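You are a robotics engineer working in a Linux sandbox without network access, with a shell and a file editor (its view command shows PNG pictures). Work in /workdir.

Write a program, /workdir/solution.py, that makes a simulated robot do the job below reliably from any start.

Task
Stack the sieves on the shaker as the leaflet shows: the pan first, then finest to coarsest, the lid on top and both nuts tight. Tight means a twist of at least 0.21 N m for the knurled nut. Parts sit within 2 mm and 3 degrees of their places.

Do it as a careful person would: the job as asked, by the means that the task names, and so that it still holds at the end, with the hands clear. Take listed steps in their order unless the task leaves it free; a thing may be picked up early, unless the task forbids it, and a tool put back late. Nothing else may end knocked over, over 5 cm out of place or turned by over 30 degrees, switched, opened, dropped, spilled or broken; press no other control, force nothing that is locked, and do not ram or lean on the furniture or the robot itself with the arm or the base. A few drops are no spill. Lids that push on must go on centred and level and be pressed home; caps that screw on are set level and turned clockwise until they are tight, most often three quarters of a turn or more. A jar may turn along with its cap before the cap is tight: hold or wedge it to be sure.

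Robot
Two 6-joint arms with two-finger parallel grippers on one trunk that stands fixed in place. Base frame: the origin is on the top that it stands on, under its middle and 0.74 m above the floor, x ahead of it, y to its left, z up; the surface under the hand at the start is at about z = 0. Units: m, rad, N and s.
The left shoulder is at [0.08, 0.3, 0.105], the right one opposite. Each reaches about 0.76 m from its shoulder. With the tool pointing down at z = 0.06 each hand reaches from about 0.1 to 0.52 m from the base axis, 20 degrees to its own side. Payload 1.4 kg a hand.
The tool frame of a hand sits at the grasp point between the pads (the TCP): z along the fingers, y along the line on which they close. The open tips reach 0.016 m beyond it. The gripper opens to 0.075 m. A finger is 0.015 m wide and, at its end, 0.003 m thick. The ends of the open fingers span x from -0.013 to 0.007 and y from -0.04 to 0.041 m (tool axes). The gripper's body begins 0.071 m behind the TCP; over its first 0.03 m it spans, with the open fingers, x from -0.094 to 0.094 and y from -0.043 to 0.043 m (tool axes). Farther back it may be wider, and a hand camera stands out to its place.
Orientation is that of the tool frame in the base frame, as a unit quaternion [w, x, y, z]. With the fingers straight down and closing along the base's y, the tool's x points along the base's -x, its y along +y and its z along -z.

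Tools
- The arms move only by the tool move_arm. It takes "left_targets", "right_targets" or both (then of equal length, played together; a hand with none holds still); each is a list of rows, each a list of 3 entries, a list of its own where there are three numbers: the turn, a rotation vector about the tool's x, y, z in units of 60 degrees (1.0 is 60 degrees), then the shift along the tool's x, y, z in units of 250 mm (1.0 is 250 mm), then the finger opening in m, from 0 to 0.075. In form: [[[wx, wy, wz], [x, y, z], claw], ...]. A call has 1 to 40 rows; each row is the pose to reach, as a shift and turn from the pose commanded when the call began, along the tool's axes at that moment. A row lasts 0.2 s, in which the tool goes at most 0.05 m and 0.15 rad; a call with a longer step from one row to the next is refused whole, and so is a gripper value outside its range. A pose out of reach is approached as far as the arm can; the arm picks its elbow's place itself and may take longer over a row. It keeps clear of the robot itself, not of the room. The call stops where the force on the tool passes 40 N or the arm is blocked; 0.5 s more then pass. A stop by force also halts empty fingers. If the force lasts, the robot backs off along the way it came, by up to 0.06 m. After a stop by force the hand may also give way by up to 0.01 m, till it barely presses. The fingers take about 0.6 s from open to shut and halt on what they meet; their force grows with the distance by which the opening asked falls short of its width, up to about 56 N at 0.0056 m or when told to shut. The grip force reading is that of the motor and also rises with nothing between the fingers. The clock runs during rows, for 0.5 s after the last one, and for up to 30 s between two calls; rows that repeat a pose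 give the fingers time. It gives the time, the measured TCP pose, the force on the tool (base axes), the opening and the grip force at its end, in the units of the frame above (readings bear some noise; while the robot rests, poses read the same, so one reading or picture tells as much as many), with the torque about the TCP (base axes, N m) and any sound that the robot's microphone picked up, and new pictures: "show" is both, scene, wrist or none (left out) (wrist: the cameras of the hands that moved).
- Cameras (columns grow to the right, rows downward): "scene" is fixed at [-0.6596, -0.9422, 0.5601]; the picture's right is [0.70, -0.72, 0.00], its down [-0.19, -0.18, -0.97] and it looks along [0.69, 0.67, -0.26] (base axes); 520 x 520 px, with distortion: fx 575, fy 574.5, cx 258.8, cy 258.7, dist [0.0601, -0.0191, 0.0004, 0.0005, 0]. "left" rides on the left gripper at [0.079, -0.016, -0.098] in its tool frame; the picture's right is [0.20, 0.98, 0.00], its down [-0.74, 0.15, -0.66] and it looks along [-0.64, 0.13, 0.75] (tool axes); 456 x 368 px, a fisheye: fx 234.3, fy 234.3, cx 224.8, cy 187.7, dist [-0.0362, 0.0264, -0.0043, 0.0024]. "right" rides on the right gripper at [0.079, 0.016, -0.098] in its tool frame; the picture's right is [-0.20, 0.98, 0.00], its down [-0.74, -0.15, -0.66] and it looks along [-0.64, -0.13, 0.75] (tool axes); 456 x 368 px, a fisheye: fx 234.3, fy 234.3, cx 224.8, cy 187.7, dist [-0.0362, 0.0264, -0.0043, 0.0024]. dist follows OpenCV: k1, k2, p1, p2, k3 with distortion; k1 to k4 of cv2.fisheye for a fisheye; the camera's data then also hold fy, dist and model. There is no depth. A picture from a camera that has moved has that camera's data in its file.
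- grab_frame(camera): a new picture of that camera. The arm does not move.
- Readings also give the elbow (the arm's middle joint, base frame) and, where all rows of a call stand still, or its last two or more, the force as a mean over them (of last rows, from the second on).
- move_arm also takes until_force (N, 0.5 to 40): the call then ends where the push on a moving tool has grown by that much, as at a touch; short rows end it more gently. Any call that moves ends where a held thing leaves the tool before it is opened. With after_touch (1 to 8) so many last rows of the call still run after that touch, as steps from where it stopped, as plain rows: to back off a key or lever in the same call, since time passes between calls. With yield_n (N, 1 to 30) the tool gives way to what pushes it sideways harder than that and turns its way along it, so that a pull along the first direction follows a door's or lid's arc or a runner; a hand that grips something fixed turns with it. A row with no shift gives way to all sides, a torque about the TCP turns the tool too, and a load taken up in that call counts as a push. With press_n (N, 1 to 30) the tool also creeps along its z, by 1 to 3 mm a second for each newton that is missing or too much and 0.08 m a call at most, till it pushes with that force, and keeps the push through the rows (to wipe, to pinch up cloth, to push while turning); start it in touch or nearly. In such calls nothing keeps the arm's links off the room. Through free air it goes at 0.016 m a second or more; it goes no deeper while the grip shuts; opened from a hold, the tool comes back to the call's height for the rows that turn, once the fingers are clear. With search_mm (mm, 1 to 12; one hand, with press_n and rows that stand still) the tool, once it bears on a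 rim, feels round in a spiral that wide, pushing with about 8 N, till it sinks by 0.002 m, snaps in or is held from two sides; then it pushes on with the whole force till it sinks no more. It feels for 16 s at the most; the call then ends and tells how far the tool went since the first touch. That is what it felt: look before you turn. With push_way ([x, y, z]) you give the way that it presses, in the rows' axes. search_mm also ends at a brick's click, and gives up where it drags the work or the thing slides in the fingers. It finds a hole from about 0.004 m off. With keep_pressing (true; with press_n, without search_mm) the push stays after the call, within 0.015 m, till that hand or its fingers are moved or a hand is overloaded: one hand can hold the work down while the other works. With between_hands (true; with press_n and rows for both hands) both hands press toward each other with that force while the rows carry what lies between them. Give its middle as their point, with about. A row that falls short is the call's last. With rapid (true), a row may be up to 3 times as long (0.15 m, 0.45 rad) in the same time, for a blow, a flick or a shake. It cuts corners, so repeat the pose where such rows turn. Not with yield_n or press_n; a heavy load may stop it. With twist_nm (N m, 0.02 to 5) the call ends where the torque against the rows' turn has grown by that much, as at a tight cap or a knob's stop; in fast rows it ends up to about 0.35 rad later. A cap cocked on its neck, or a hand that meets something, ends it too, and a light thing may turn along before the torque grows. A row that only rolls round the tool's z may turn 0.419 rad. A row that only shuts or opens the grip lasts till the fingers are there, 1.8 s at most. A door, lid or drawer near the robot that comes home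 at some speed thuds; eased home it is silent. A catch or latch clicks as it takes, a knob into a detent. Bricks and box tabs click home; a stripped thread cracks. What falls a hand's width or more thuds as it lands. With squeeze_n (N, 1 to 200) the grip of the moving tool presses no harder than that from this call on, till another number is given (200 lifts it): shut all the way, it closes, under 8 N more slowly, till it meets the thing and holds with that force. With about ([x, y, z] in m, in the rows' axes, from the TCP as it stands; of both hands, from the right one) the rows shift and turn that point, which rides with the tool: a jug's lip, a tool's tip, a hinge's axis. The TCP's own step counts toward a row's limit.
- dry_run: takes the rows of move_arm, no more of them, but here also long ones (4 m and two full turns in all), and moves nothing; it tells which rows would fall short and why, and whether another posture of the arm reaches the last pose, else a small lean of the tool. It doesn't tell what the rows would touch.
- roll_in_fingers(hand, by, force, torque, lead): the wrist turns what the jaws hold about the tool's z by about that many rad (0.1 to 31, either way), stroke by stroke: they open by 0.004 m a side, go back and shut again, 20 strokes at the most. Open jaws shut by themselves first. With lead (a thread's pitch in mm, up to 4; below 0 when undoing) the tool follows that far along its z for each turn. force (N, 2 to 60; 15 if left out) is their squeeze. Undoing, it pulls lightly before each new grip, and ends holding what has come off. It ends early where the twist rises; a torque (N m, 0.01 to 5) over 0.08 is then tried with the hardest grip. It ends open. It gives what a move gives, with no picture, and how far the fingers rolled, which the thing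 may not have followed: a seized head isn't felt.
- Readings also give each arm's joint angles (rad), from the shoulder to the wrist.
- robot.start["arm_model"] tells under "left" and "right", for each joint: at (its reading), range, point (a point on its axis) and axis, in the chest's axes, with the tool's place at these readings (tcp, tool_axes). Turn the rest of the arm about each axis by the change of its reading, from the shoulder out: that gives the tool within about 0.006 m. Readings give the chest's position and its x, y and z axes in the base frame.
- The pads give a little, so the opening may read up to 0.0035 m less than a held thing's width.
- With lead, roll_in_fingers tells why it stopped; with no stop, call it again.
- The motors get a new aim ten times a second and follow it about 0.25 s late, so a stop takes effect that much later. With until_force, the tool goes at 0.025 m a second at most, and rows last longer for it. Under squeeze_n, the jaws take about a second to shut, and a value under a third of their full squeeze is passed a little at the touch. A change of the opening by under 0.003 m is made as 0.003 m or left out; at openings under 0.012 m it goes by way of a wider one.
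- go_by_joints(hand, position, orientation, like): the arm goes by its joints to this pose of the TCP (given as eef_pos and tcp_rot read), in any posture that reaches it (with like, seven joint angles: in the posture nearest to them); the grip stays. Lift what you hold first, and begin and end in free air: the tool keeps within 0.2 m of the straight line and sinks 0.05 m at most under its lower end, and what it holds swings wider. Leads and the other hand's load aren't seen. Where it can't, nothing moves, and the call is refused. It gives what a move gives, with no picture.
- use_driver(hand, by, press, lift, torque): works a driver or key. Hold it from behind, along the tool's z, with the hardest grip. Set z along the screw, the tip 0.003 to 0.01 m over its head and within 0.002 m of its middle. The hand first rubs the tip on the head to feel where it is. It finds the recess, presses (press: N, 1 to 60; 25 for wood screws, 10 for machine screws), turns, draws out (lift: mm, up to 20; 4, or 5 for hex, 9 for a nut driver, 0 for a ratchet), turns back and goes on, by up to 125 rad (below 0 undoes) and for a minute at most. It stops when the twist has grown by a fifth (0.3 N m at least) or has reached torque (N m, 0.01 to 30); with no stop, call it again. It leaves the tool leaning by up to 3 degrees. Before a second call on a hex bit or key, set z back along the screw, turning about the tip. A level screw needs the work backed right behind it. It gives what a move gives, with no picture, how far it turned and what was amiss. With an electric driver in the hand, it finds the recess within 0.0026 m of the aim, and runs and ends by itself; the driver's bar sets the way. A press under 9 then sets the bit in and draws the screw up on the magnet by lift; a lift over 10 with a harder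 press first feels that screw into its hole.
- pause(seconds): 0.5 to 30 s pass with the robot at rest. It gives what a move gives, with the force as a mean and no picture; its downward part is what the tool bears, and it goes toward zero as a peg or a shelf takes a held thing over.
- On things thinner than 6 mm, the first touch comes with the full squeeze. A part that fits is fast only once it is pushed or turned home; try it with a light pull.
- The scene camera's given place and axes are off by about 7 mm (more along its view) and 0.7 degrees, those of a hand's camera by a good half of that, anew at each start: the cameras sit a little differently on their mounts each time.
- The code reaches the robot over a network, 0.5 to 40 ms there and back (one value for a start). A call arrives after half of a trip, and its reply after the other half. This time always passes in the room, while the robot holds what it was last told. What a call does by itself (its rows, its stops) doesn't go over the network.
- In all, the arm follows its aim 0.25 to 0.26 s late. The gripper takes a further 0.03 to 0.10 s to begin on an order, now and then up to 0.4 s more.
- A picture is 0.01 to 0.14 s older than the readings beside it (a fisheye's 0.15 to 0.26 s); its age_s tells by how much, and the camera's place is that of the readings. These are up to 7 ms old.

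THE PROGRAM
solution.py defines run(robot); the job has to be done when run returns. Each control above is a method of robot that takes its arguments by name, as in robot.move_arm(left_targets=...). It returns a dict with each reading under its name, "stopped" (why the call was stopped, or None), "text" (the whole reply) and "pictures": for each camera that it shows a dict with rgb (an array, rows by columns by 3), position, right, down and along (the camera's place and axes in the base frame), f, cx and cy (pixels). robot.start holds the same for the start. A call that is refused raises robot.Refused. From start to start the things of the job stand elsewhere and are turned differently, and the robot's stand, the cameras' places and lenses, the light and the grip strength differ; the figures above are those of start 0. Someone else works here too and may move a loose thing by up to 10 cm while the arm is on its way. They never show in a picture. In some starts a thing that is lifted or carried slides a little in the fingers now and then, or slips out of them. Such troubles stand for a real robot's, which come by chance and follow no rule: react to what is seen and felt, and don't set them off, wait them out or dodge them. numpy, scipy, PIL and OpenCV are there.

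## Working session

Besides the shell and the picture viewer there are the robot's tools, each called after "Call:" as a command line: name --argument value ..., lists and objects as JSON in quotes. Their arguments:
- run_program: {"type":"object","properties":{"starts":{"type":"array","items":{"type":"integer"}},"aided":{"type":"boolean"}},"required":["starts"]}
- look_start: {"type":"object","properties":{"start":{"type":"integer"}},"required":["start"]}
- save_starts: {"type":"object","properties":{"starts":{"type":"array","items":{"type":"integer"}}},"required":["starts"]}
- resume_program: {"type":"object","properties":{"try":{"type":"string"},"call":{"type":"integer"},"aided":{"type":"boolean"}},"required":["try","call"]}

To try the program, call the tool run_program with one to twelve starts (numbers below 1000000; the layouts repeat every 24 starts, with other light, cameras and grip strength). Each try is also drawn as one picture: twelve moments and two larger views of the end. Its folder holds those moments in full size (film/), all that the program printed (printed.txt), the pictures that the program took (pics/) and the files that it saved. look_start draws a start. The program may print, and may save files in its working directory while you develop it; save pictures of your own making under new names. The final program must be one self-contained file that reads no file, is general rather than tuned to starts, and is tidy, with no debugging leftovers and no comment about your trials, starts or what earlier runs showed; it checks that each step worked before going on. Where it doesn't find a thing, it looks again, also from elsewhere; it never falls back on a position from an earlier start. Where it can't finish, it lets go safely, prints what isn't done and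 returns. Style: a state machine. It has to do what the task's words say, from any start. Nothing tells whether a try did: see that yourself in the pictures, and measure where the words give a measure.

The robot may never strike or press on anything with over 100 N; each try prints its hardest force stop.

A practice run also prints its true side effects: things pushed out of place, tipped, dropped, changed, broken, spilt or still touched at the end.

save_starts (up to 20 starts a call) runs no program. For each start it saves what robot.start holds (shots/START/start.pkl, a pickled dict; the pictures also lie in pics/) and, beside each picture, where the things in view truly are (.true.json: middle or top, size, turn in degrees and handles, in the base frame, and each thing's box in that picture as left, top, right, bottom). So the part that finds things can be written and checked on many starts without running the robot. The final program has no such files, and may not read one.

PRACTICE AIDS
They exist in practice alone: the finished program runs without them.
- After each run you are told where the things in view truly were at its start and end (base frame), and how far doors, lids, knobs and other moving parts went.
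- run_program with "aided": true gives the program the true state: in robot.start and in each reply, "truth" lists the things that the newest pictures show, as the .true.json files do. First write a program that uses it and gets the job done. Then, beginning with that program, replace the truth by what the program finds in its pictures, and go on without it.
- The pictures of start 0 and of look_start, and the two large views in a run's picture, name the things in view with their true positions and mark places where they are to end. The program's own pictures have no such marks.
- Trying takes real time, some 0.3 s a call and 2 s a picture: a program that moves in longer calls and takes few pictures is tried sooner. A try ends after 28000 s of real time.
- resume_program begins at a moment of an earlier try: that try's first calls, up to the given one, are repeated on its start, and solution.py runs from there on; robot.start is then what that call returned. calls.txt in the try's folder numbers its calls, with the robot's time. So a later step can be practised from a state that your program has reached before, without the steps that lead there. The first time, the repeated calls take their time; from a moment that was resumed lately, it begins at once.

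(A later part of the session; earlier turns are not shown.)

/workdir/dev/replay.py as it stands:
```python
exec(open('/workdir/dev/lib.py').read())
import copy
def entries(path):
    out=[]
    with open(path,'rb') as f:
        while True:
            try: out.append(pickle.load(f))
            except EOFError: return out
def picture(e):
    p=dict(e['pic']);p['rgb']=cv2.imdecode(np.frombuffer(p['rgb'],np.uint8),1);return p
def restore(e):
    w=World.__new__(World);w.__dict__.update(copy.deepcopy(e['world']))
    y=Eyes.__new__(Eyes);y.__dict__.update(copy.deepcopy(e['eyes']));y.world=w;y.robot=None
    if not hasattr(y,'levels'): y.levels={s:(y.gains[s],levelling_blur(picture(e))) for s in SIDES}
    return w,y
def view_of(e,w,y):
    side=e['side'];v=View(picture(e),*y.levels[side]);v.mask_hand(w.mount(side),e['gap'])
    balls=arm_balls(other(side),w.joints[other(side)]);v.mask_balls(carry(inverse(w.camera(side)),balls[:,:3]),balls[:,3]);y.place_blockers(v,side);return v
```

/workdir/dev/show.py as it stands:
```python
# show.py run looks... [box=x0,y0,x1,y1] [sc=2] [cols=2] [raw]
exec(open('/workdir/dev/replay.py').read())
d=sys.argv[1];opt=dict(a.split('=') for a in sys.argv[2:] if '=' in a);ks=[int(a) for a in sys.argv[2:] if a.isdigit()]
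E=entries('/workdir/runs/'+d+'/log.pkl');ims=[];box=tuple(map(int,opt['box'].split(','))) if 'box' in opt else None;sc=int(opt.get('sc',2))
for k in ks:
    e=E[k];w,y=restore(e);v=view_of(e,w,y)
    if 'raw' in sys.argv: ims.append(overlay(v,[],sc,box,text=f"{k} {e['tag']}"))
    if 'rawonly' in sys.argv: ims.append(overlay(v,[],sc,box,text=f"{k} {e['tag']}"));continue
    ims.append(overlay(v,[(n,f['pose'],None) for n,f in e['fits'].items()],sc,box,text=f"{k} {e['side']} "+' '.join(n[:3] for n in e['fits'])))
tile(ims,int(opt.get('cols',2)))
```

```bash
cd /workdir; export OMP_NUM_THREADS=1 OPENBLAS_NUM_THREADS=1; cat dev/lib.py; python dev/show.py 025_start38 19 20 raw; ls view
```

```text
import glob,pickle,json,time,sys,os
exec(compile(''.join(open(f).read() for f in sorted(glob.glob('/workdir/dev/src/*.py'))),'src','exec'))
np.set_printoptions(precision=4,suppress=True,linewidth=200)
def loadpic(path):
    p=json.load(open(path[:-4]+'.json'));p['rgb']=cv2.imread(path)[...,::-1].copy();return p
def overlay(v,items,sc=3,box=None,text=''):
    im=cv2.resize(np.clip(v.rgb,0,255).astype(np.uint8)[...,::-1],None,fx=sc,fy=sc,interpolation=cv2.INTER_CUBIC)
    for name,pose,edges in items:
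        e=v.visible(name,pose,edges)
        if len(e)<2: continue
        px,n,st=v.project(e,pose);o,t=v.offsets(e,px,n,.8)
        for p,k in zip(px,t): cv2.circle(im,tuple(np.round(((p+.5)*sc-.5)*16).astype(int)),12,(0,255,0) if k>.45 else (0,0,255),-1,cv2.LINE_AA,4)
    if box: im=im[box[1]*sc:box[3]*sc,box[0]*sc:box[2]*sc].copy()
    cv2.putText(im,text,(5,15),0,.5,(255,0,255),1);return im
def tile(ims,cols,out='/workdir/view/a.png'):
    h=max(i.shape[0] for i in ims);w=max(i.shape[1] for i in ims);M=np.zeros((h*((len(ims)+cols-1)//cols),w*cols,3),np.uint8)
    for k,i in enumerate(ims): M[k//cols*h:k//cols*h+i.shape[0],k%cols*w:k%cols*w+i.shape[1]]=i
    cv2.imwrite(out,M)
def getp(k): return globals()[k] if isinstance(k,str) else (CIRCLES.get(k[0]) or globals()[k[0]])[k[1]]
def setp(k,v):
    if isinstance(k,str): globals()[k]=v
    else: (CIRCLES.get(k[0]) or globals()[k[0]])[k[1]]=v
def tune(obs,free,reaches=(2.5,1.8,1.3,1,.8,.8),sd=.003,nominal=None):
    """obs: list of [view, [(name, T_world, edgefn or None)], camera pose inverse (world in cam), prior sd(6)] ; free: constants"""
    p0=np.array([getp(k) for k in free]);T0=nominal or [o[2].copy() for o in obs];n=len(free)
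    for reach in reaches:
        H=np.eye(n)/sd**2;g=-(np.array([getp(k) for k in free])-p0)/sd**2;back=[];sc=[]
        for o,t0 in zip(obs,T0):
            v,items,T,ps=o;Hh=np.zeros((n+6,n+6));gg=np.zeros(n+6);tw=ts=1e-9
            for name,P,fn in items:
                pose=T@P;eye=inverse(pose)[:3,3];f=(lambda:thing_edges(name,eye)) if fn is None else fn
                e=f();m=v.shows(carry(pose,e[:,0]),name);e0=e[m]
                if len(e0)<5: continue
                px,nr,st=v.project(e0,pose);off,tr=v.offsets(e0,px,nr,reach);J=[]
                for k in free:
                    x=getp(k);setp(k,x+1e-7);e1=f();setp(k,x)
                    J.append(((v.pixels(carry(pose,e1[m][:,0]))-px)*nr).sum(1)/1e-7 if len(e1)==len(e) else 0*off)
                M=v.motion(e0,pose,nr);M[:,3:]+=np.cross(pose[:3,3]-T[:3,3],M[:,:3]);J=np.c_[np.array(J).T.reshape(len(off),n),M];W=J.T*tr*np.minimum(st/3,1)/(1.2*reach)**2
                Hh+=W@J;gg+=W@off;tw+=tr@st;ts+=st.sum()
            S=np.linalg.inv(ps) if np.ndim(ps)==2 else np.diag(1/np.square(ps));Hh[n:,n:]+=S;gg[n:]-=S@step_between(t0,T);A=np.linalg.inv(Hh[n:,n:]);B=Hh[:n,n:]
            H+=Hh[:n,:n]-B@A@B.T;g+=gg[:n]-B@A@gg[n:];back.append((A,B,gg[n:]));sc.append(tw/ts)
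        d=np.linalg.solve(H,g) if n else g
        for k,x in zip(free,d): setp(k,getp(k)+x)
        for o,(A,B,gg) in zip(obs,back): o[2]=nudge(o[2],A@(gg-B.T@d))
    e=np.sqrt(np.diag(np.linalg.inv(H))) if n else []
    print(' '.join(f"{k if isinstance(k,str) else k[0]+str(k[1])}={getp(k)*1000:.2f}({s*1000:.2f})" for k,s in zip(free,e)),'score %.2f..%.2f..%.2f'%(min(sc),np.median(sc),max(sc)))
    return sc
def world0(side,q):
    w=World({s:np.array(q) for s in SIDES})
    w.mean[w.slot['left','zero']]=np.radians([0,-.48,.75,-3,-.68,2.45]);w.mean[w.slot['right','zero']]=np.radians([.6,-.3,.5,-2,.4,1.2])
    w.mean[w.slot['left','base']]=[-.011,.0038,0];w.mean[w.slot['right','base']]=[-.005,0,0]
    w.mean[w.slot['left','mount']]=np.array([-2.6,0,-.2,-5,2.5,1.8])/1000;w.mean[w.slot['right','mount']]=np.array([1.7,-2.9,3.1,1,2.5,-6.4])/1000
    return w
TNAME={'sieve pan':'pan','clamp lid':'lid'}
def truth_poses(truth):
    out={};nuts=list(NUTS)
    for t in truth:
        n=TNAME.get(t['name'],t['name'])
        if n=='knurled nut': n=nuts.pop(0)
        if n not in PARTS: continue
        h=NUT_H if n in NUTS else KNOB_TOP if n=='lid' else RING_H
        z=t['centre'][2]-h/2
        out[n]=upright([*t['centre'][:2],0 if abs(z)<.0015 else z,0,0,np.radians(t['yaw']) if n=='lid' else 0])
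    return out
def pcov(pose,lat=.003,rot=.02): return np.diag([lat**2]*3+[rot**2]*3)
def circ(*names): return [(n,i) for n in names for i in (0,1)]
a.png
b.png
c.png
scenes0.png
scenes1.png
scenes2.png
scenes3.png
t34.txt
```

View /workdir/view/a.png

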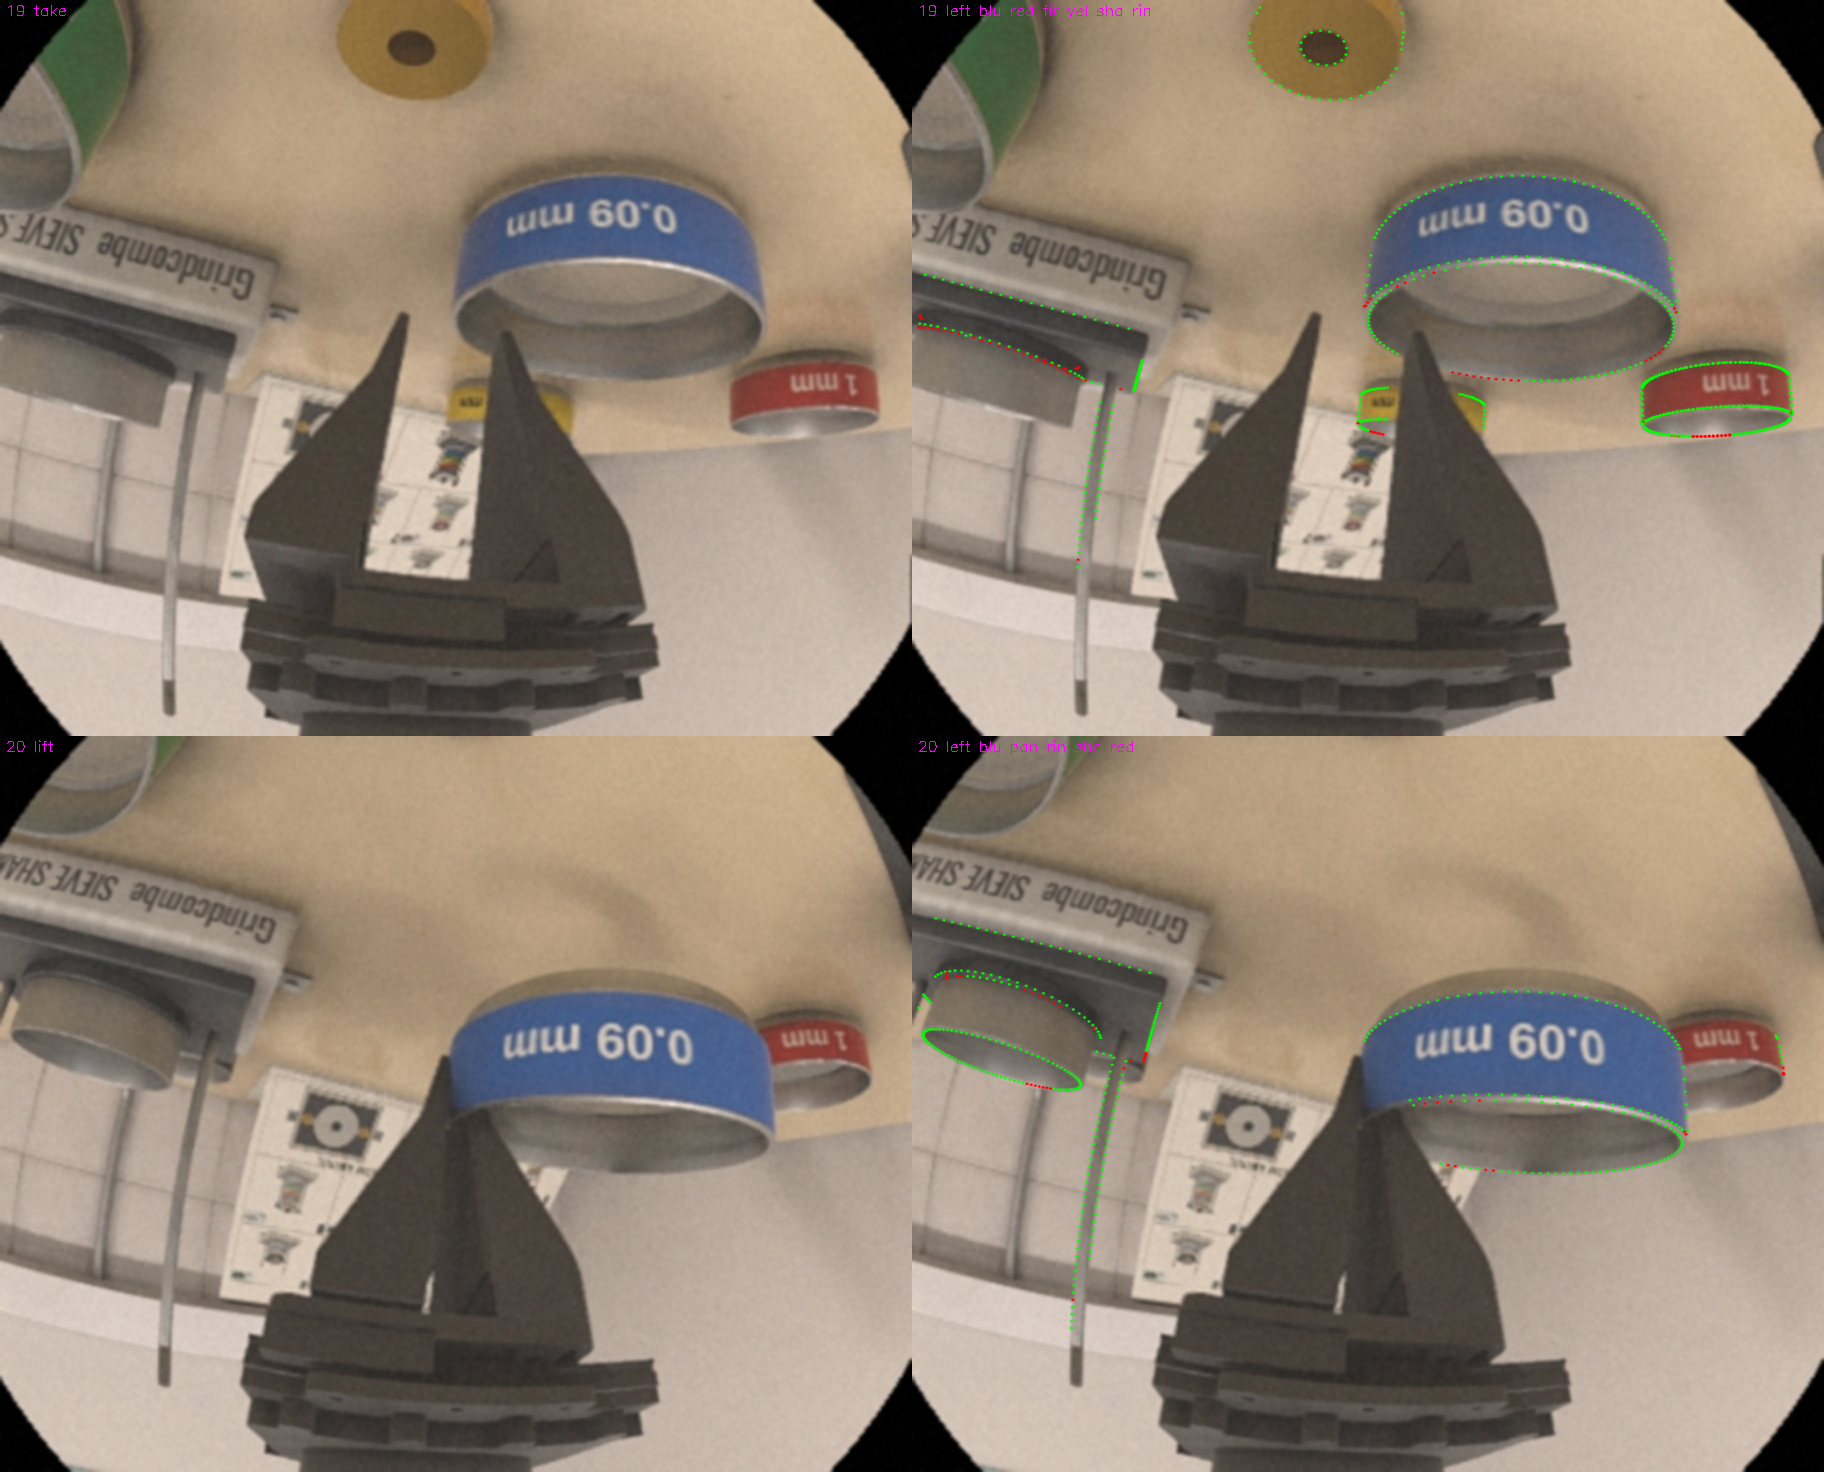

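```bash
cd /workdir; for d in runs/025_*; do echo "== $d  $(tail -1 $d/notes.txt | cut -c1-8) looks $(grep -c look $d/notes.txt) strokes $(grep -c ' stroke' $d/notes.txt)"; grep -E "EXC|LOST|REFUSED|put_aside|> find|SOUND|set_down" $d/notes.txt | cut -c1-170 | sed 's/|.*//'; done
```

```text
== runs/025_start26  1155.1 l looks 110 strokes 78
 119.0 look17 l blu:0.82/2 bla:0.79/1 yel:0.80/1 red:0.79/0 pan:0.67/0 sha:0.88/5 LOST {'first nut'}  
 551.8 > find #236
== runs/025_start27  1283.6 l looks 128 strokes 78
 444.7 > set_down #196
 645.2 EXC Setback('stopped in row 8 (left hand): the held thing left the tool; the commanded pose is now the measured one')
 668.7 EXC Setback('stopped in row 7 (left hand): the held thing left the tool; the commanded pose is now the measured one')
 693.8 SOUND heard: thud
 693.8 EXC Setback('stopped in row 6 (left hand): the held thing left the tool; the commanded pose is now the measured one')
 697.6 > find #315
== runs/025_start29  1269.3 l looks 130 strokes 72
 114.2 look16 r pan:0.79/1 blu:0.84/1 red:0.84/0 sha:0.89/0 bla:0.88/0 yel:0.64/0 LOST {'first nut'}  
 271.8 look37 r yel:0.73/4 bla:0.78/1 LOST {'first nut'}  
 294.1 > set_down #121
== runs/025_start30  1275.1 l looks 122 strokes 78
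 267.8 EXC Setback('stopped in row 6 (right hand): the held thing left the tool; the commanded pose is now the measured one')
 341.0 look48 l bla:0.84/1 sec:0.80/1 red:0.77/1 gre:0.88/0 blu:0.89/0 sha:0.87/1 LOST {'yellow sieve'}  
 341.0 > find #145
== runs/025_start31  1200.3 l looks 116 strokes 74
 396.6 look55 l bla:0.80/1 fir:0.73/0 lid:0.62/3 blu:0.87/0 sha:0.87/0 LOST {'second nut'}  
 481.0 > set_down #207
== runs/025_start32  1218.6 l looks 117 strokes 77
== runs/025_start33  1314.2 l looks 137 strokes 73
 695.0 > set_down #290
== runs/025_start34  1178.5 l looks 115 strokes 71
 130.3 look18 l blu:0.77/11 gre:0.78/0 sha:0.94/0 pan:0.84/1 LOST {'first nut'}  
== runs/025_start35  1302.7 l looks 132 strokes 73
 502.4 > set_down #219
 708.5 > set_down #303
== runs/025_start37  1315.2 l looks 137 strokes 74
 118.7 look17 l blu:0.73/1 bla:0.83/1 gre:0.73/0 sec:0.86/0 sha:0.82/1 LOST {'first nut'}  
 477.7 > set_down #208
 661.4 > set_down #287
 736.8 > find #324
== runs/025_start38   384.5 l looks 49 strokes 0
  61.8 look8 r pan:0.72/3 lid:0.81/2 gre:0.66/1 sec:0.81/0 blu:0.59/1 sha:0.65/1 LOST {'black sieve'}  
 297.2 EXC Setback('stopped in row 9 (left hand): the held thing left the tool; the commanded pose is now the measured one')
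== runs/025_start41  1199.5 l looks 119 strokes 69
```

```bash
cd /workdir; for s in 26 27 29 30; do echo "== $s"; awk '/> tighten/{f=1} f' runs/025_start$s/notes.txt | grep -vE "STOPPED" | cut -c1-230; done
```

```text
== 26
1038.3 > tighten #418
1041.8  stroke 31 gap 0.0264 gf 57.0 turned 57 left 1.3 [ 1.3 -1.2  2.4] [ 1.5 -0.8  1.4] [-0.01, 0.06, 0.06]  (0.235, 174.0) ([0.317, 0.11, 0.224], 0)
1047.7  stroke 32 gap 0.0264 gf 56.9 turned 58 left 1.3 [ 2.1 -1.6  1.3] [ 1.9 -0.4  1.3] [0.06, 0.11, 0.06]  (0.235, 114.0) ([0.317, 0.11, 0.224], 0)
1053.6  stroke 33 gap 0.0264 gf 56.6 turned 57 left 1.3 [ 2.2 -1.2  1.6] [ 1.7 -0.4  1. ] [0.06, 0.19, 0.06]  (0.235, 54.0) ([0.317, 0.11, 0.224], 0)
1059.5  stroke 34 gap 0.0264 gf 56.7 turned 58 left 1.3 [ 2.  -1.2  1.7] [ 1.9 -0.2  1.4] [0.09, 0.1, 0.0]  (0.235, -6.0) ([0.317, 0.11, 0.224], 0)
1065.4  stroke 35 gap 0.0264 gf 56.4 turned 57 left 1.3 [ 1.6 -0.7  1.2] [ 1.5 -0.4  0.7] [0.12, 0.1, 0.05]  (0.235, -66.0) ([0.317, 0.11, 0.224], 0)
1071.3  stroke 36 gap 0.0264 gf 57.1 turned 57 left 1.3 [ 1.9 -0.7  0.6] [ 1.8 -0.5  0.3] [0.02, 0.17, 0.09]  (0.234, -126.0) ([0.317, 0.11, 0.224], 0)
1077.2  stroke 37 gap 0.0264 gf 57.2 turned 57 left 1.3 [ 1.1 -1.9 -0. ] [1.1 0.2 0. ] [0.18, -0.04, 0.21]  (0.234, 175.0) ([0.317, 0.11, 0.224], 0)
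1083.8  stroke 38 gap 0.0264 gf 57.5 turned 36 left 1.3 [ 1.7 -1.2  1. ] [-0.1 -2.6  1.1] [0.02, -0.01, -0.15] STOP (0.234, 137.0) ([0.317, 0.11, 0.224], 0)
1088.8  stroke 39 gap 0.0264 gf 57.3 turned 9 left 1.3 [ 0.6  0.5 -0.6] [-1.6 -4.9 -1.1] [-0.13, 0.03, -0.36] STOP (0.234, 133.0) ([0.317, 0.111, 0.224], 0)
1091.3 > leave_nut #438
1093.2 look103 l lid:0.68/1 sec:0.77/4 fir:0.59/1   left [0.8, 0.2] lid lean 0.4 z 0.2046 | true [0.318 0.18  0.234] yaw 133.0 tilt 0
1093.2 > next_nut #440
1093.2 > reach_nut #440 first nut left tilt 0.70 h -0.17->-1.40 ease 0.58 0 None
1096.7 look104 l lid:0.76/10 fir:0.72/1 sec:0.67/3 red:0.89/1 yel:0.84/1 bla:0.85/2 sha:0.79/3   left [0.3, -0.3] lid lean 0.4 z 0.2046 | true [0.318 0.04  0.235] yaw 64.0 tilt 0
1102.0 > tighten #443
1105.4  stroke 34 gap 0.0264 gf 57.1 turned 69 left 0.3 [-0.8  0.4 -1.9] [ 0.6  1.  -1.8] [0.18, 0.13, 0.11]  (0.235, -4.0) ([0.317, 0.111, 0.224], 0)
1112.8  stroke 35 gap 0.0264 gf 57.3 turned 68 left 0.3 [0.9 0.2 0.8] [0.3 0.2 0.2] [-0.05, 0.0, 0.22]  (0.235, -71.0) ([0.317, 0.111, 0.224], 0)
1121.0  stroke 36 gap 0.0268 gf 57.1 turned 66 left 0.3 [ 0.7 -2.2  0.7] [ 1.1 -0.1  0.1] [0.08, -0.02, 0.39]  (0.234, -137.0) ([0.317, 0.11, 0.224], 0)
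1126.4  stroke 37 gap 0.0268 gf 57.2 turned 17 left 0.3 [-0.4 -2.8  1.5] [-3.9 -3.6  1.4] [0.07, -0.08, -0.28] STOP (0.234, -156.0) ([0.317, 0.11, 0.224], 0)
1129.1 > leave_nut #452
1131.0 look105 l lid:0.74/2 fir:0.80/0 sec:0.75/0 red:0.84/1 bla:0.87/1 yel:0.67/1   left [-0.1, -0.4] lid lean 0.4 z 0.2046 | true [0.318 0.04  0.234] yaw -156.0 tilt 0
1131.0 > next_nut #454
1131.0 > reach_nut #454 second nut left tilt 0.70 h 0.09->-0.96 ease 0.64 0 None
1134.2 look106 l lid:0.78/2 sec:0.71/0 fir:0.65/1 red:0.73/0 sha:0.86/2 bla:0.80/0   left [0.1, -0.2] lid lean 0.4 z 0.2046 | true [0.318 0.18  0.234] yaw 133.0 tilt 0
1139.4 > tighten #457
1141.2  stroke 40 gap 0.0264 gf 56.6 turned 9 left -0.2 [-0.7  0.3 -0.5] [-1.6 -5.  -0.4] [-0.03, -0.06, -0.34] STOP (0.234, 133.0) ([0.317, 0.11, 0.224], 0)
1145.5  stroke 41 gap 0.0264 gf 56.8 turned 12 left -0.2 [-0.2  1.5  0.4] [-1.  -4.7 -0. ] [-0.06, -0.02, -0.31] STOP (0.234, 133.0) ([0.317, 0.11, 0.224], 0)
1148.0 > leave_nut #463
1149.9 look107 l lid:0.70/2 sec:0.78/0 fir:0.65/0   left [0.1, -0.2] lid lean 0.4 z 0.2046 | true [0.318 0.18  0.234] yaw 133.0 tilt 0
1149.9 > next_nut #465
1149.9 > review #465
1149.9 look108 l lid:0.74/0 sec:0.79/1 fir:0.65/1   left [0.5, 0.1] lid lean 0.3 z 0.2048 | true [0.318 0.18  0.234] yaw 133.0 tilt 0
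1149.9 > finish #466
1155.1 look109 l    left [0.5, 0.1] lid lean 0.3 z 0.2048 | true [0.318 0.18  0.234] yaw 133.0 tilt 0
== 27
1152.6 > tighten #485
1156.0  stroke 29 gap 0.0267 gf 49.6 turned 57 left 1.3 [ 1.9 -4.3  2.2] [0.9 0.1 1. ] [0.02, 0.11, 0.06]  (0.236, 64.0) ([0.367, 0.21, 0.224], 0)
1162.0  stroke 30 gap 0.0267 gf 50.0 turned 58 left 1.3 [ 0.9 -3.  -0.1] [-0.1  1.  -0.3] [0.04, 0.06, 0.07]  (0.236, 5.0) ([0.367, 0.21, 0.224], 0)
1167.9  stroke 31 gap 0.0265 gf 49.4 turned 58 left 1.3 [ 1.5 -1.9 -1. ] [ 0.9  0.2 -1.2] [0.03, 0.11, 0.07]  (0.236, -52.0) ([0.367, 0.21, 0.224], 0)
1173.8  stroke 32 gap 0.0264 gf 50.0 turned 57 left 1.3 [ 1.6 -1.9  0.4] [ 0.7  0.7 -0.3] [-0.11, 0.21, 0.08]  (0.235, -111.0) ([0.367, 0.21, 0.224], 0)
1179.7  stroke 33 gap 0.0263 gf 49.4 turned 57 left 1.3 [ 0.7 -2.3  0.1] [ 0.2  0.7 -0.4] [-0.01, 0.21, 0.08]  (0.235, -169.0) ([0.367, 0.21, 0.224], 0)
1186.0  stroke 34 gap 0.0263 gf 49.9 turned 58 left 1.3 [ 1.5 -1.7  1.6] [1.3 0.4 1.3] [-0.07, 0.21, 0.03]  (0.235, 131.0) ([0.367, 0.21, 0.224], 0)
1191.9  stroke 35 gap 0.0263 gf 50.0 turned 57 left 1.3 [ 1.6 -2.2 -0.7] [ 0.8  0.6 -1.3] [-0.05, 0.03, 0.04]  (0.235, 72.0) ([0.367, 0.21, 0.224], 0)
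1197.8  stroke 36 gap 0.0263 gf 50.1 turned 57 left 1.3 [ 1.8 -1.9  2. ] [1.  0.6 1.2] [-0.06, 0.27, 0.06]  (0.235, 13.0) ([0.367, 0.21, 0.224], 0)
1203.8  stroke 37 gap 0.0264 gf 49.7 turned 57 left 1.3 [ 1.  -2.6  0.9] [0.5 0.7 1. ] [-0.02, 0.19, 0.12]  (0.234, -45.0) ([0.367, 0.21, 0.224], 0)
1210.9  stroke 38 gap 0.0265 gf 49.8 turned 56 left 1.3 [ 1.7 -2.8  0.7] [0.7 0.3 0.4] [-0.04, 0.12, 0.39]  (0.234, -104.0) ([0.367, 0.21, 0.224], 0)
1216.1  stroke 39 gap 0.0267 gf 49.6 turned 13 left 1.3 [ 2.5 -2.6 -0. ] [ 0.1 -4.4  0.1] [0.05, 0.01, -0.2] STOP (0.234, -119.0) ([0.367, 0.21, 0.224], 0)
1218.6 > leave_nut #508
1220.6 look121 l lid:0.62/3 sec:0.72/6   left [0.7, 0.1] lid lean 0.2 z 0.2043 | true [0.368 0.28  0.234] yaw -119.0 tilt 0
1220.6 > next_nut #510
1220.6 > reach_nut #510 first nut left tilt 0.70 h 0.17->-1.05 ease 0.54 0 None
1223.7 look122 l lid:0.75/9 yel:0.85/1 fir:0.74/1 red:0.88/0 sec:0.55/1 gre:0.75/3 bla:0.85/1 blu:0.61/0 sha:0.79/1   left [0.3, -0.2] lid lean 0.3 z 0.2043 | true [0.368 0.14  0.235] yaw -85.0 tilt 0
1229.0 > tighten #513
1232.6  stroke 34 gap 0.0268 gf 49.5 turned 69 left 0.3 [ 0.6 -0.  -0.8] [ 0.7 -0.3 -1.7] [0.09, 0.09, 0.09]  (0.235, -154.0) ([0.367, 0.21, 0.224], 0)
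1239.7  stroke 35 gap 0.0263 gf 50.5 turned 67 left 0.3 [ 0.5 -2.3  0.3] [ 0.6  0.4 -0.3] [0.13, 0.19, 0.16]  (0.235, 138.0) ([0.367, 0.21, 0.224], 0)
1248.0  stroke 36 gap 0.0264 gf 49.7 turned 67 left 0.3 [ 0.  -1.1  0.2] [ 0.4  0.3 -0.3] [0.01, 0.02, 0.36]  (0.234, 75.0) ([0.367, 0.21, 0.224], 0)
1254.0  stroke 37 gap 0.0264 gf 50.1 turned 21 left 0.3 [ 1.2 -2.5  0.7] [-0.9 -4.3 -0.2] [0.18, 0.12, -0.24] STOP (0.234, 60.0) ([0.367, 0.21, 0.224], 0)
1256.7 > leave_nut #522
1258.6 look123 l lid:0.75/2 fir:0.79/1 yel:0.84/1 red:0.87/0 sec:0.64/0 gre:0.65/1 bla:0.85/0   left [-0.3, -0.2] lid lean 0.3 z 0.2043 | true [0.368 0.14  0.234] yaw 60.0 tilt 0
1258.6 > next_nut #524
1258.6 > reach_nut #524 second nut left tilt 0.70 h 0.52->-0.70 ease 0.55 0 None
1262.2 look124 l lid:0.66/1 sec:0.71/0   left [-0.3, -0.3] lid lean 0.3 z 0.2043 | true [0.368 0.28  0.234] yaw -119.0 tilt 0
1267.3 > tighten #527
1269.7  stroke 40 gap 0.0264 gf 49.4 turned 14 left -0.3 [-0.8  0.4 -0.8] [-0.7 -5.8 -1. ] [0.14, 0.15, -0.07] STOP (0.234, -119.0) ([0.367, 0.21, 0.224], 0)
1274.3  stroke 41 gap 0.0264 gf 49.7 turned 15 left -0.3 [ 0.4  0.6 -0. ] [ 1.6 -4.5 -0.6] [-0.07, 0.0, -0.38] STOP (0.234, -119.0) ([0.367, 0.21, 0.224], 0)
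1276.8 > leave_nut #533
1278.7 look125 l lid:0.65/2 sec:0.74/0   left [-0.3, -0.3] lid lean 0.3 z 0.2043 | true [0.368 0.28  0.234] yaw -119.0 tilt 0
1278.7 > next_nut #535
1278.7 > review #535
1278.7 look126 l lid:0.67/0 sec:0.77/1   left [-0.3, -0.5] lid lean 0.3 z 0.2041 | true [0.368 0.28  0.234] yaw -119.0 tilt 0
1278.7 > finish #536
1283.6 look127 l    left [-0.3, -0.5] lid lean 0.3 z 0.2041 | true [0.368 0.28  0.234] yaw -119.0 tilt 0
== 29
1135.8 > tighten #457
1139.7  stroke 29 gap 0.0268 gf 54.0 turned 66 left 1.3 [ 4.4 -1.3  2. ] [-1.4  1.5  2.2] [-0.15, 0.1, 0.06]  (0.235, 32.0) ([0.368, 0.01, 0.224], 0)
1146.3  stroke 30 gap 0.0262 gf 54.0 turned 67 left 1.3 [ 1.8 -0.6 -0.3] [-1.9  1.9 -0. ] [-0.17, 0.15, 0.07]  (0.235, -36.0) ([0.368, 0.01, 0.224], 0)
1153.0  stroke 31 gap 0.0266 gf 53.7 turned 67 left 1.3 [ 2.7 -1.2  1.5] [-1.8  1.1  2.8] [-0.14, 0.05, 0.06]  (0.235, -104.0) ([0.368, 0.01, 0.224], 0)
1159.7  stroke 32 gap 0.0268 gf 54.0 turned 67 left 1.3 [ 2.5 -0.2  0.3] [-0.9  1.8  0.9] [-0.11, 0.12, 0.07]  (0.234, -172.0) ([0.368, 0.01, 0.224], 0)
1168.4  stroke 33 gap 0.0266 gf 54.3 turned 66 left 1.3 [ 2.8 -0.8  0.3] [-1.2  1.1  1.2] [-0.02, -0.03, 0.13] STOP (0.234, 120.0) ([0.368, 0.01, 0.224], 1)
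1173.9  stroke 34 gap 0.0262 gf 54.1 turned 8 left 1.3 [-0.8  0.1  0.8] [ 3.5 -5.   0.7] [0.06, -0.14, -0.35] STOP (0.234, 113.0) ([0.368, 0.01, 0.224], 1)
1176.4 > leave_nut #471
1178.3 look120 r lid:0.74/2 red:0.80/1 yel:0.86/0 gre:0.77/0 blu:0.79/1 bla:0.85/1 fir:0.61/0 sha:0.86/1   left [1.0, 1.2] lid lean 0.2 z 0.2047 | true [ 0.368 -0.06   0.234] yaw 114.0 tilt 0
1178.3 look121 r lid:0.74/4 red:0.77/4 yel:0.82/3 sec:0.70/9 gre:0.74/1 blu:0.72/2 bla:0.85/0 fir:0.61/0 sha:0.83/5   left [0.9, 0.5] lid lean 0.2 z 0.2047 | true [ 0.368 -0.06   0.234] yaw 114.0 tilt 0
1178.3 > next_nut #474
1178.3 > reach_nut #474 first nut left tilt 0.70 h 0.00->-1.22 ease 0.58 0 None
1184.9 look122 r    left [0.9, 0.5] lid lean 0.2 z 0.2047 | true [0.368 0.08  0.236] yaw 116.0 tilt 0
1190.3 look123 l lid:0.75/6 fir:0.74/1 sec:0.68/3 bla:0.89/2 red:0.85/0 sha:0.87/1   left [0.8, 0.0] lid lean 0.2 z 0.2047 | true [0.368 0.08  0.236] yaw 116.0 tilt 0
1195.6 > tighten #479
1198.9  stroke 32 gap 0.027 gf 54.1 turned 69 left 0.8 [-0.5 -0.7  0.3] [ 0.1  1.1 -0.7] [0.09, 0.19, 0.1]  (0.235, 48.0) ([0.368, 0.01, 0.224], 0)
1205.8  stroke 33 gap 0.0264 gf 53.7 turned 68 left 0.8 [-0.2  0.3 -0.2] [ 0.1  0.4 -1.3] [0.17, 0.16, 0.14]  (0.235, -21.0) ([0.368, 0.01, 0.224], 0)
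1213.3  stroke 34 gap 0.0264 gf 53.9 turned 67 left 0.8 [-1.1 -2.3 -0.5] [-0.6  0.8 -0.9] [0.06, 0.01, 0.26]  (0.235, -86.0) ([0.368, 0.01, 0.224], 0)
1221.2  stroke 35 gap 0.0264 gf 54.1 turned 67 left 0.8 [-1.3  0.2 -0. ] [ 0.3 -0.5 -0.9] [0.14, -0.08, 0.36]  (0.235, -144.0) ([0.368, 0.01, 0.224], 0)
1230.1  stroke 36 gap 0.0262 gf 53.8 turned 66 left 0.8 [-1.1 -1.8  1.2] [-0.9 -1.3 -0.7] [-0.05, -0.08, -0.43] STOP (0.234, 158.0) ([0.368, 0.01, 0.224], 0)
1234.0 > leave_nut #490
1235.9 look124 l lid:0.75/1 fir:0.61/1 sec:0.61/1 sha:0.86/1   left [0.1, 0.0] lid lean 0.2 z 0.2047 | true [0.368 0.08  0.234] yaw 159.0 tilt 0
1235.9 > next_nut #492
1235.9 > reach_nut #492 second nut right tilt 0.70 h 1.31->0.09 ease 0.63 0 None
1241.3 look125 l    left [0.1, 0.0] lid lean 0.2 z 0.2047 | true [ 0.368 -0.06   0.234] yaw 114.0 tilt 0
1246.7 look126 r lid:0.76/0 red:0.81/1 sec:0.69/0 yel:0.86/0 gre:0.79/0 blu:0.83/1 bla:0.93/0 sha:0.89/2   left [0.1, -0.1] lid lean 0.2 z 0.2047 | true [ 0.368 -0.06   0.234] yaw 114.0 tilt 0
1252.0 > tighten #497
1253.8  stroke 35 gap 0.0264 gf 54.1 turned 10 left -0.1 [ 0.7  0.2 -2.9] [ 6.8 -3.3 -3.5] [0.01, -0.04, -0.4] STOP (0.234, 114.0) ([0.368, 0.01, 0.224], 0)
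1258.1  stroke 36 gap 0.0262 gf 54.3 turned 13 left -0.1 [-3.7  1.6  1.8] [ 6.6 -2.5  2. ] [0.12, 0.1, -0.31] STOP (0.234, 114.0) ([0.368, 0.01, 0.224], 0)
1260.6 > leave_nut #503
1262.5 look127 r lid:0.75/1 red:0.84/1 yel:0.86/0 sec:0.66/0 gre:0.77/0 blu:0.80/0 bla:0.89/0 fir:0.59/0 sha:0.85/1   left [-0.0, -0.0] lid lean 0.2 z 0.2047 | true [ 0.368 -0.06   0.234] yaw 114.0 tilt 0
1262.5 > next_nut #505
1262.5 > review #505
1262.5 look128 r lid:0.76/1 red:0.67/7 yel:0.72/5 sec:0.69/2 gre:0.69/3 blu:0.68/3 bla:0.81/3 fir:0.65/0 sha:0.80/7   left [0.1, 0.3] lid lean 0.1 z 0.2050 | true [ 0.368 -0.06   0.234] yaw 114.0 tilt 0
1262.5 > finish #506
1269.3 look129 r    left [0.1, 0.3] lid lean 0.1 z 0.2050 | true [ 0.368 -0.06   0.234] yaw 114.0 tilt 0
== 30
1126.3 > tighten #454
1130.0  stroke 32 gap 0.0263 gf 55.2 turned 55 left 1.3 [ 2.9 -4.1  1.5] [-0.9  1.1  0.9] [-0.05, 0.19, 0.03]  (0.235, 28.0) ([0.367, -0.19, 0.224], 0)
1135.8  stroke 33 gap 0.0265 gf 54.9 turned 57 left 1.3 [-0.2 -4.   0.7] [-1.9  1.9  1.1] [-0.05, 0.19, 0.06]  (0.235, -31.0) ([0.367, -0.19, 0.224], 0)
1141.7  stroke 34 gap 0.0265 gf 54.9 turned 57 left 1.3 [-0.  -3.4  0.7] [-1.8  1.   1. ] [-0.1, 0.19, 0.07]  (0.235, -90.0) ([0.367, -0.19, 0.224], 0)
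1147.8  stroke 35 gap 0.0265 gf 54.8 turned 57 left 1.3 [ 0.2 -3.7  0.4] [-1.5  0.7  1.4] [-0.16, 0.14, 0.05]  (0.235, -149.0) ([0.367, -0.19, 0.224], 0)
1153.8  stroke 36 gap 0.0265 gf 54.9 turned 57 left 1.3 [-0.3 -3.4  0.8] [-2.1  1.1  0.6] [-0.1, 0.17, 0.09]  (0.235, 152.0) ([0.367, -0.19, 0.224], 0)
1159.8  stroke 37 gap 0.0266 gf 55.6 turned 57 left 1.3 [-0.7 -2.7  1.4] [-1.9  1.5  1. ] [-0.05, 0.15, 0.06]  (0.234, 92.0) ([0.367, -0.19, 0.224], 0)
1165.8  stroke 38 gap 0.0267 gf 55.2 turned 57 left 1.3 [-0.9 -3.4  0.2] [-2.   1.4  1. ] [0.06, 0.11, 0.14]  (0.234, 33.0) ([0.368, -0.191, 0.225], 1)
1172.5  stroke 39 gap 0.0267 gf 54.8 turned 36 left 1.3 [ 0.8 -3.7 -0.1] [-1.9 -2.2  0.4] [0.17, -0.12, -0.08] STOP (0.234, -4.0) ([0.368, -0.191, 0.225], 1)
1177.3  stroke 40 gap 0.0263 gf 54.9 turned 7 left 1.3 [ 0.1  0.3 -0.7] [ 0.9 -4.8 -1. ] [-0.06, 0.01, -0.28] STOP (0.234, -11.0) ([0.368, -0.191, 0.225], 1)
1179.5 > leave_nut #474
1181.5 look115 r lid:0.75/3 sec:0.73/10 red:0.87/1 yel:0.82/1 fir:0.54/0 gre:0.61/1 bla:0.97/0   left [1.2, 0.3] lid lean 0.1 z 0.2045 | true [ 0.368 -0.26   0.234] yaw -10.0 tilt 0
1181.5 > next_nut #476
1181.5 > reach_nut #476 first nut right tilt 0.70 h 1.13->-0.09 ease 0.60 0 None
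1184.6 look116 r lid:0.67/7 fir:0.73/1   left [0.9, 0.3] lid lean 0.1 z 0.2045 | true [ 0.368 -0.12   0.236] yaw -138.0 tilt 0
1189.6 > tighten #479
1193.0  stroke 29 gap 0.0266 gf 55.3 turned 69 left 0.9 [ 0.3 -0.2 -0.2] [ 0.9 -0.5  0.4] [0.1, 0.07, 0.04]  (0.236, 153.0) ([0.368, -0.191, 0.224], 1)
1199.6  stroke 30 gap 0.0269 gf 55.5 turned 68 left 0.9 [ 2.6 -1.3  1.3] [ 0.5 -0.1 -0.2] [0.04, 0.15, 0.06]  (0.236, 84.0) ([0.368, -0.191, 0.224], 1)
1206.5  stroke 31 gap 0.0265 gf 54.7 turned 68 left 0.9 [ 1.7 -0.6  0.5] [ 0.6 -0.2  0.6] [-0.14, 0.17, 0.09]  (0.235, 14.0) ([0.368, -0.191, 0.224], 1)
1213.2  stroke 32 gap 0.0265 gf 54.8 turned 68 left 0.9 [ 2.1 -1.3 -0.1] [ 0.4 -0.1  0.3] [0.02, -0.02, 0.11]  (0.235, -54.0) ([0.368, -0.191, 0.224], 0)
1219.9  stroke 33 gap 0.0269 gf 55.6 turned 67 left 0.9 [ 2.  -0.5  0.8] [0.4 0.4 0.2] [0.02, 0.19, 0.12]  (0.235, -122.0) ([0.368, -0.191, 0.224], 0)
1228.5  stroke 34 gap 0.0267 gf 55.1 turned 68 left 0.9 [ 1.2 -1.5 -0.3] [ 0.1  0.2 -0.1] [0.21, -0.06, 0.25]  (0.235, 168.0) ([0.368, -0.191, 0.224], 0)
1237.0  stroke 35 gap 0.0263 gf 55.1 turned 65 left 0.9 [ 2.  -0.9  0.6] [ 1.1 -1.4  0.2] [0.22, -0.03, -0.08] STOP (0.235, 104.0) ([0.368, -0.19, 0.224], 0)
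1244.9  stroke 36 gap 0.0263 gf 55.2 turned 26 left 0.9 [-0.1  0.5  0.2] [ 2.9 -4.6  1.5] [-0.09, 0.01, -0.31] STOP (0.234, 84.0) ([0.368, -0.19, 0.224], 0)
1247.8 > leave_nut #497
1249.8 look117 r lid:0.69/3 fir:0.61/2   left [0.2, 0.3] lid lean 0.1 z 0.2045 | true [ 0.368 -0.12   0.234] yaw 84.0 tilt 0
1249.8 > next_nut #499
1249.8 > reach_nut #499 second nut right tilt 0.70 h 0.79->-0.44 ease 0.54 0 None
1252.9 look118 r lid:0.76/1 sec:0.76/1 yel:0.87/0 red:0.87/0 fir:0.60/0 gre:0.77/1 bla:0.97/0 blu:0.61/0 sha:0.78/1   left [-0.0, 0.1] lid lean 0.1 z 0.2045 | true [ 0.368 -0.26   0.234] yaw -10.0 tilt 0
1258.2 > tighten #502
1260.1  stroke 41 gap 0.0263 gf 55.4 turned 10 left 0.1 [-1.   0.4 -0.4] [ 1.1 -5.7 -0.7] [-0.08, -0.02, -0.26] STOP (0.234, -10.0) ([0.368, -0.19, 0.224], 0)
1264.6  stroke 42 gap 0.0263 gf 55.0 turned 13 left 0.1 [0.2 0.6 0.4] [ 3.7 -4.2  0.4] [-0.06, -0.05, -0.43] STOP (0.234, -10.0) ([0.368, -0.19, 0.224], 0)
1267.1 > leave_nut #508
1269.0 look119 r lid:0.76/2 sec:0.82/0 yel:0.88/0 red:0.89/0 fir:0.56/0 gre:0.70/1 bla:0.95/0 sha:0.80/1   left [-0.2, 0.2] lid lean 0.1 z 0.2044 | true [ 0.368 -0.26   0.234] yaw -10.0 tilt 0
1269.0 > next_nut #510
1269.0 > review #510
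1269.0 look120 r lid:0.79/0 sec:0.80/0 yel:0.88/0 red:0.88/0 fir:0.58/0 gre:0.69/1 bla:0.96/0 sha:0.82/1   left [-0.4, 0.1] lid lean 0.1 z 0.2042 | true [ 0.368 -0.26   0.234] yaw -10.0 tilt 0
1269.0 > finish #511
1275.1 look121 r    left [-0.4, 0.1] lid lean 0.1 z 0.2042 | true [ 0.368 -0.26   0.234] yaw -10.0 tilt 0
```

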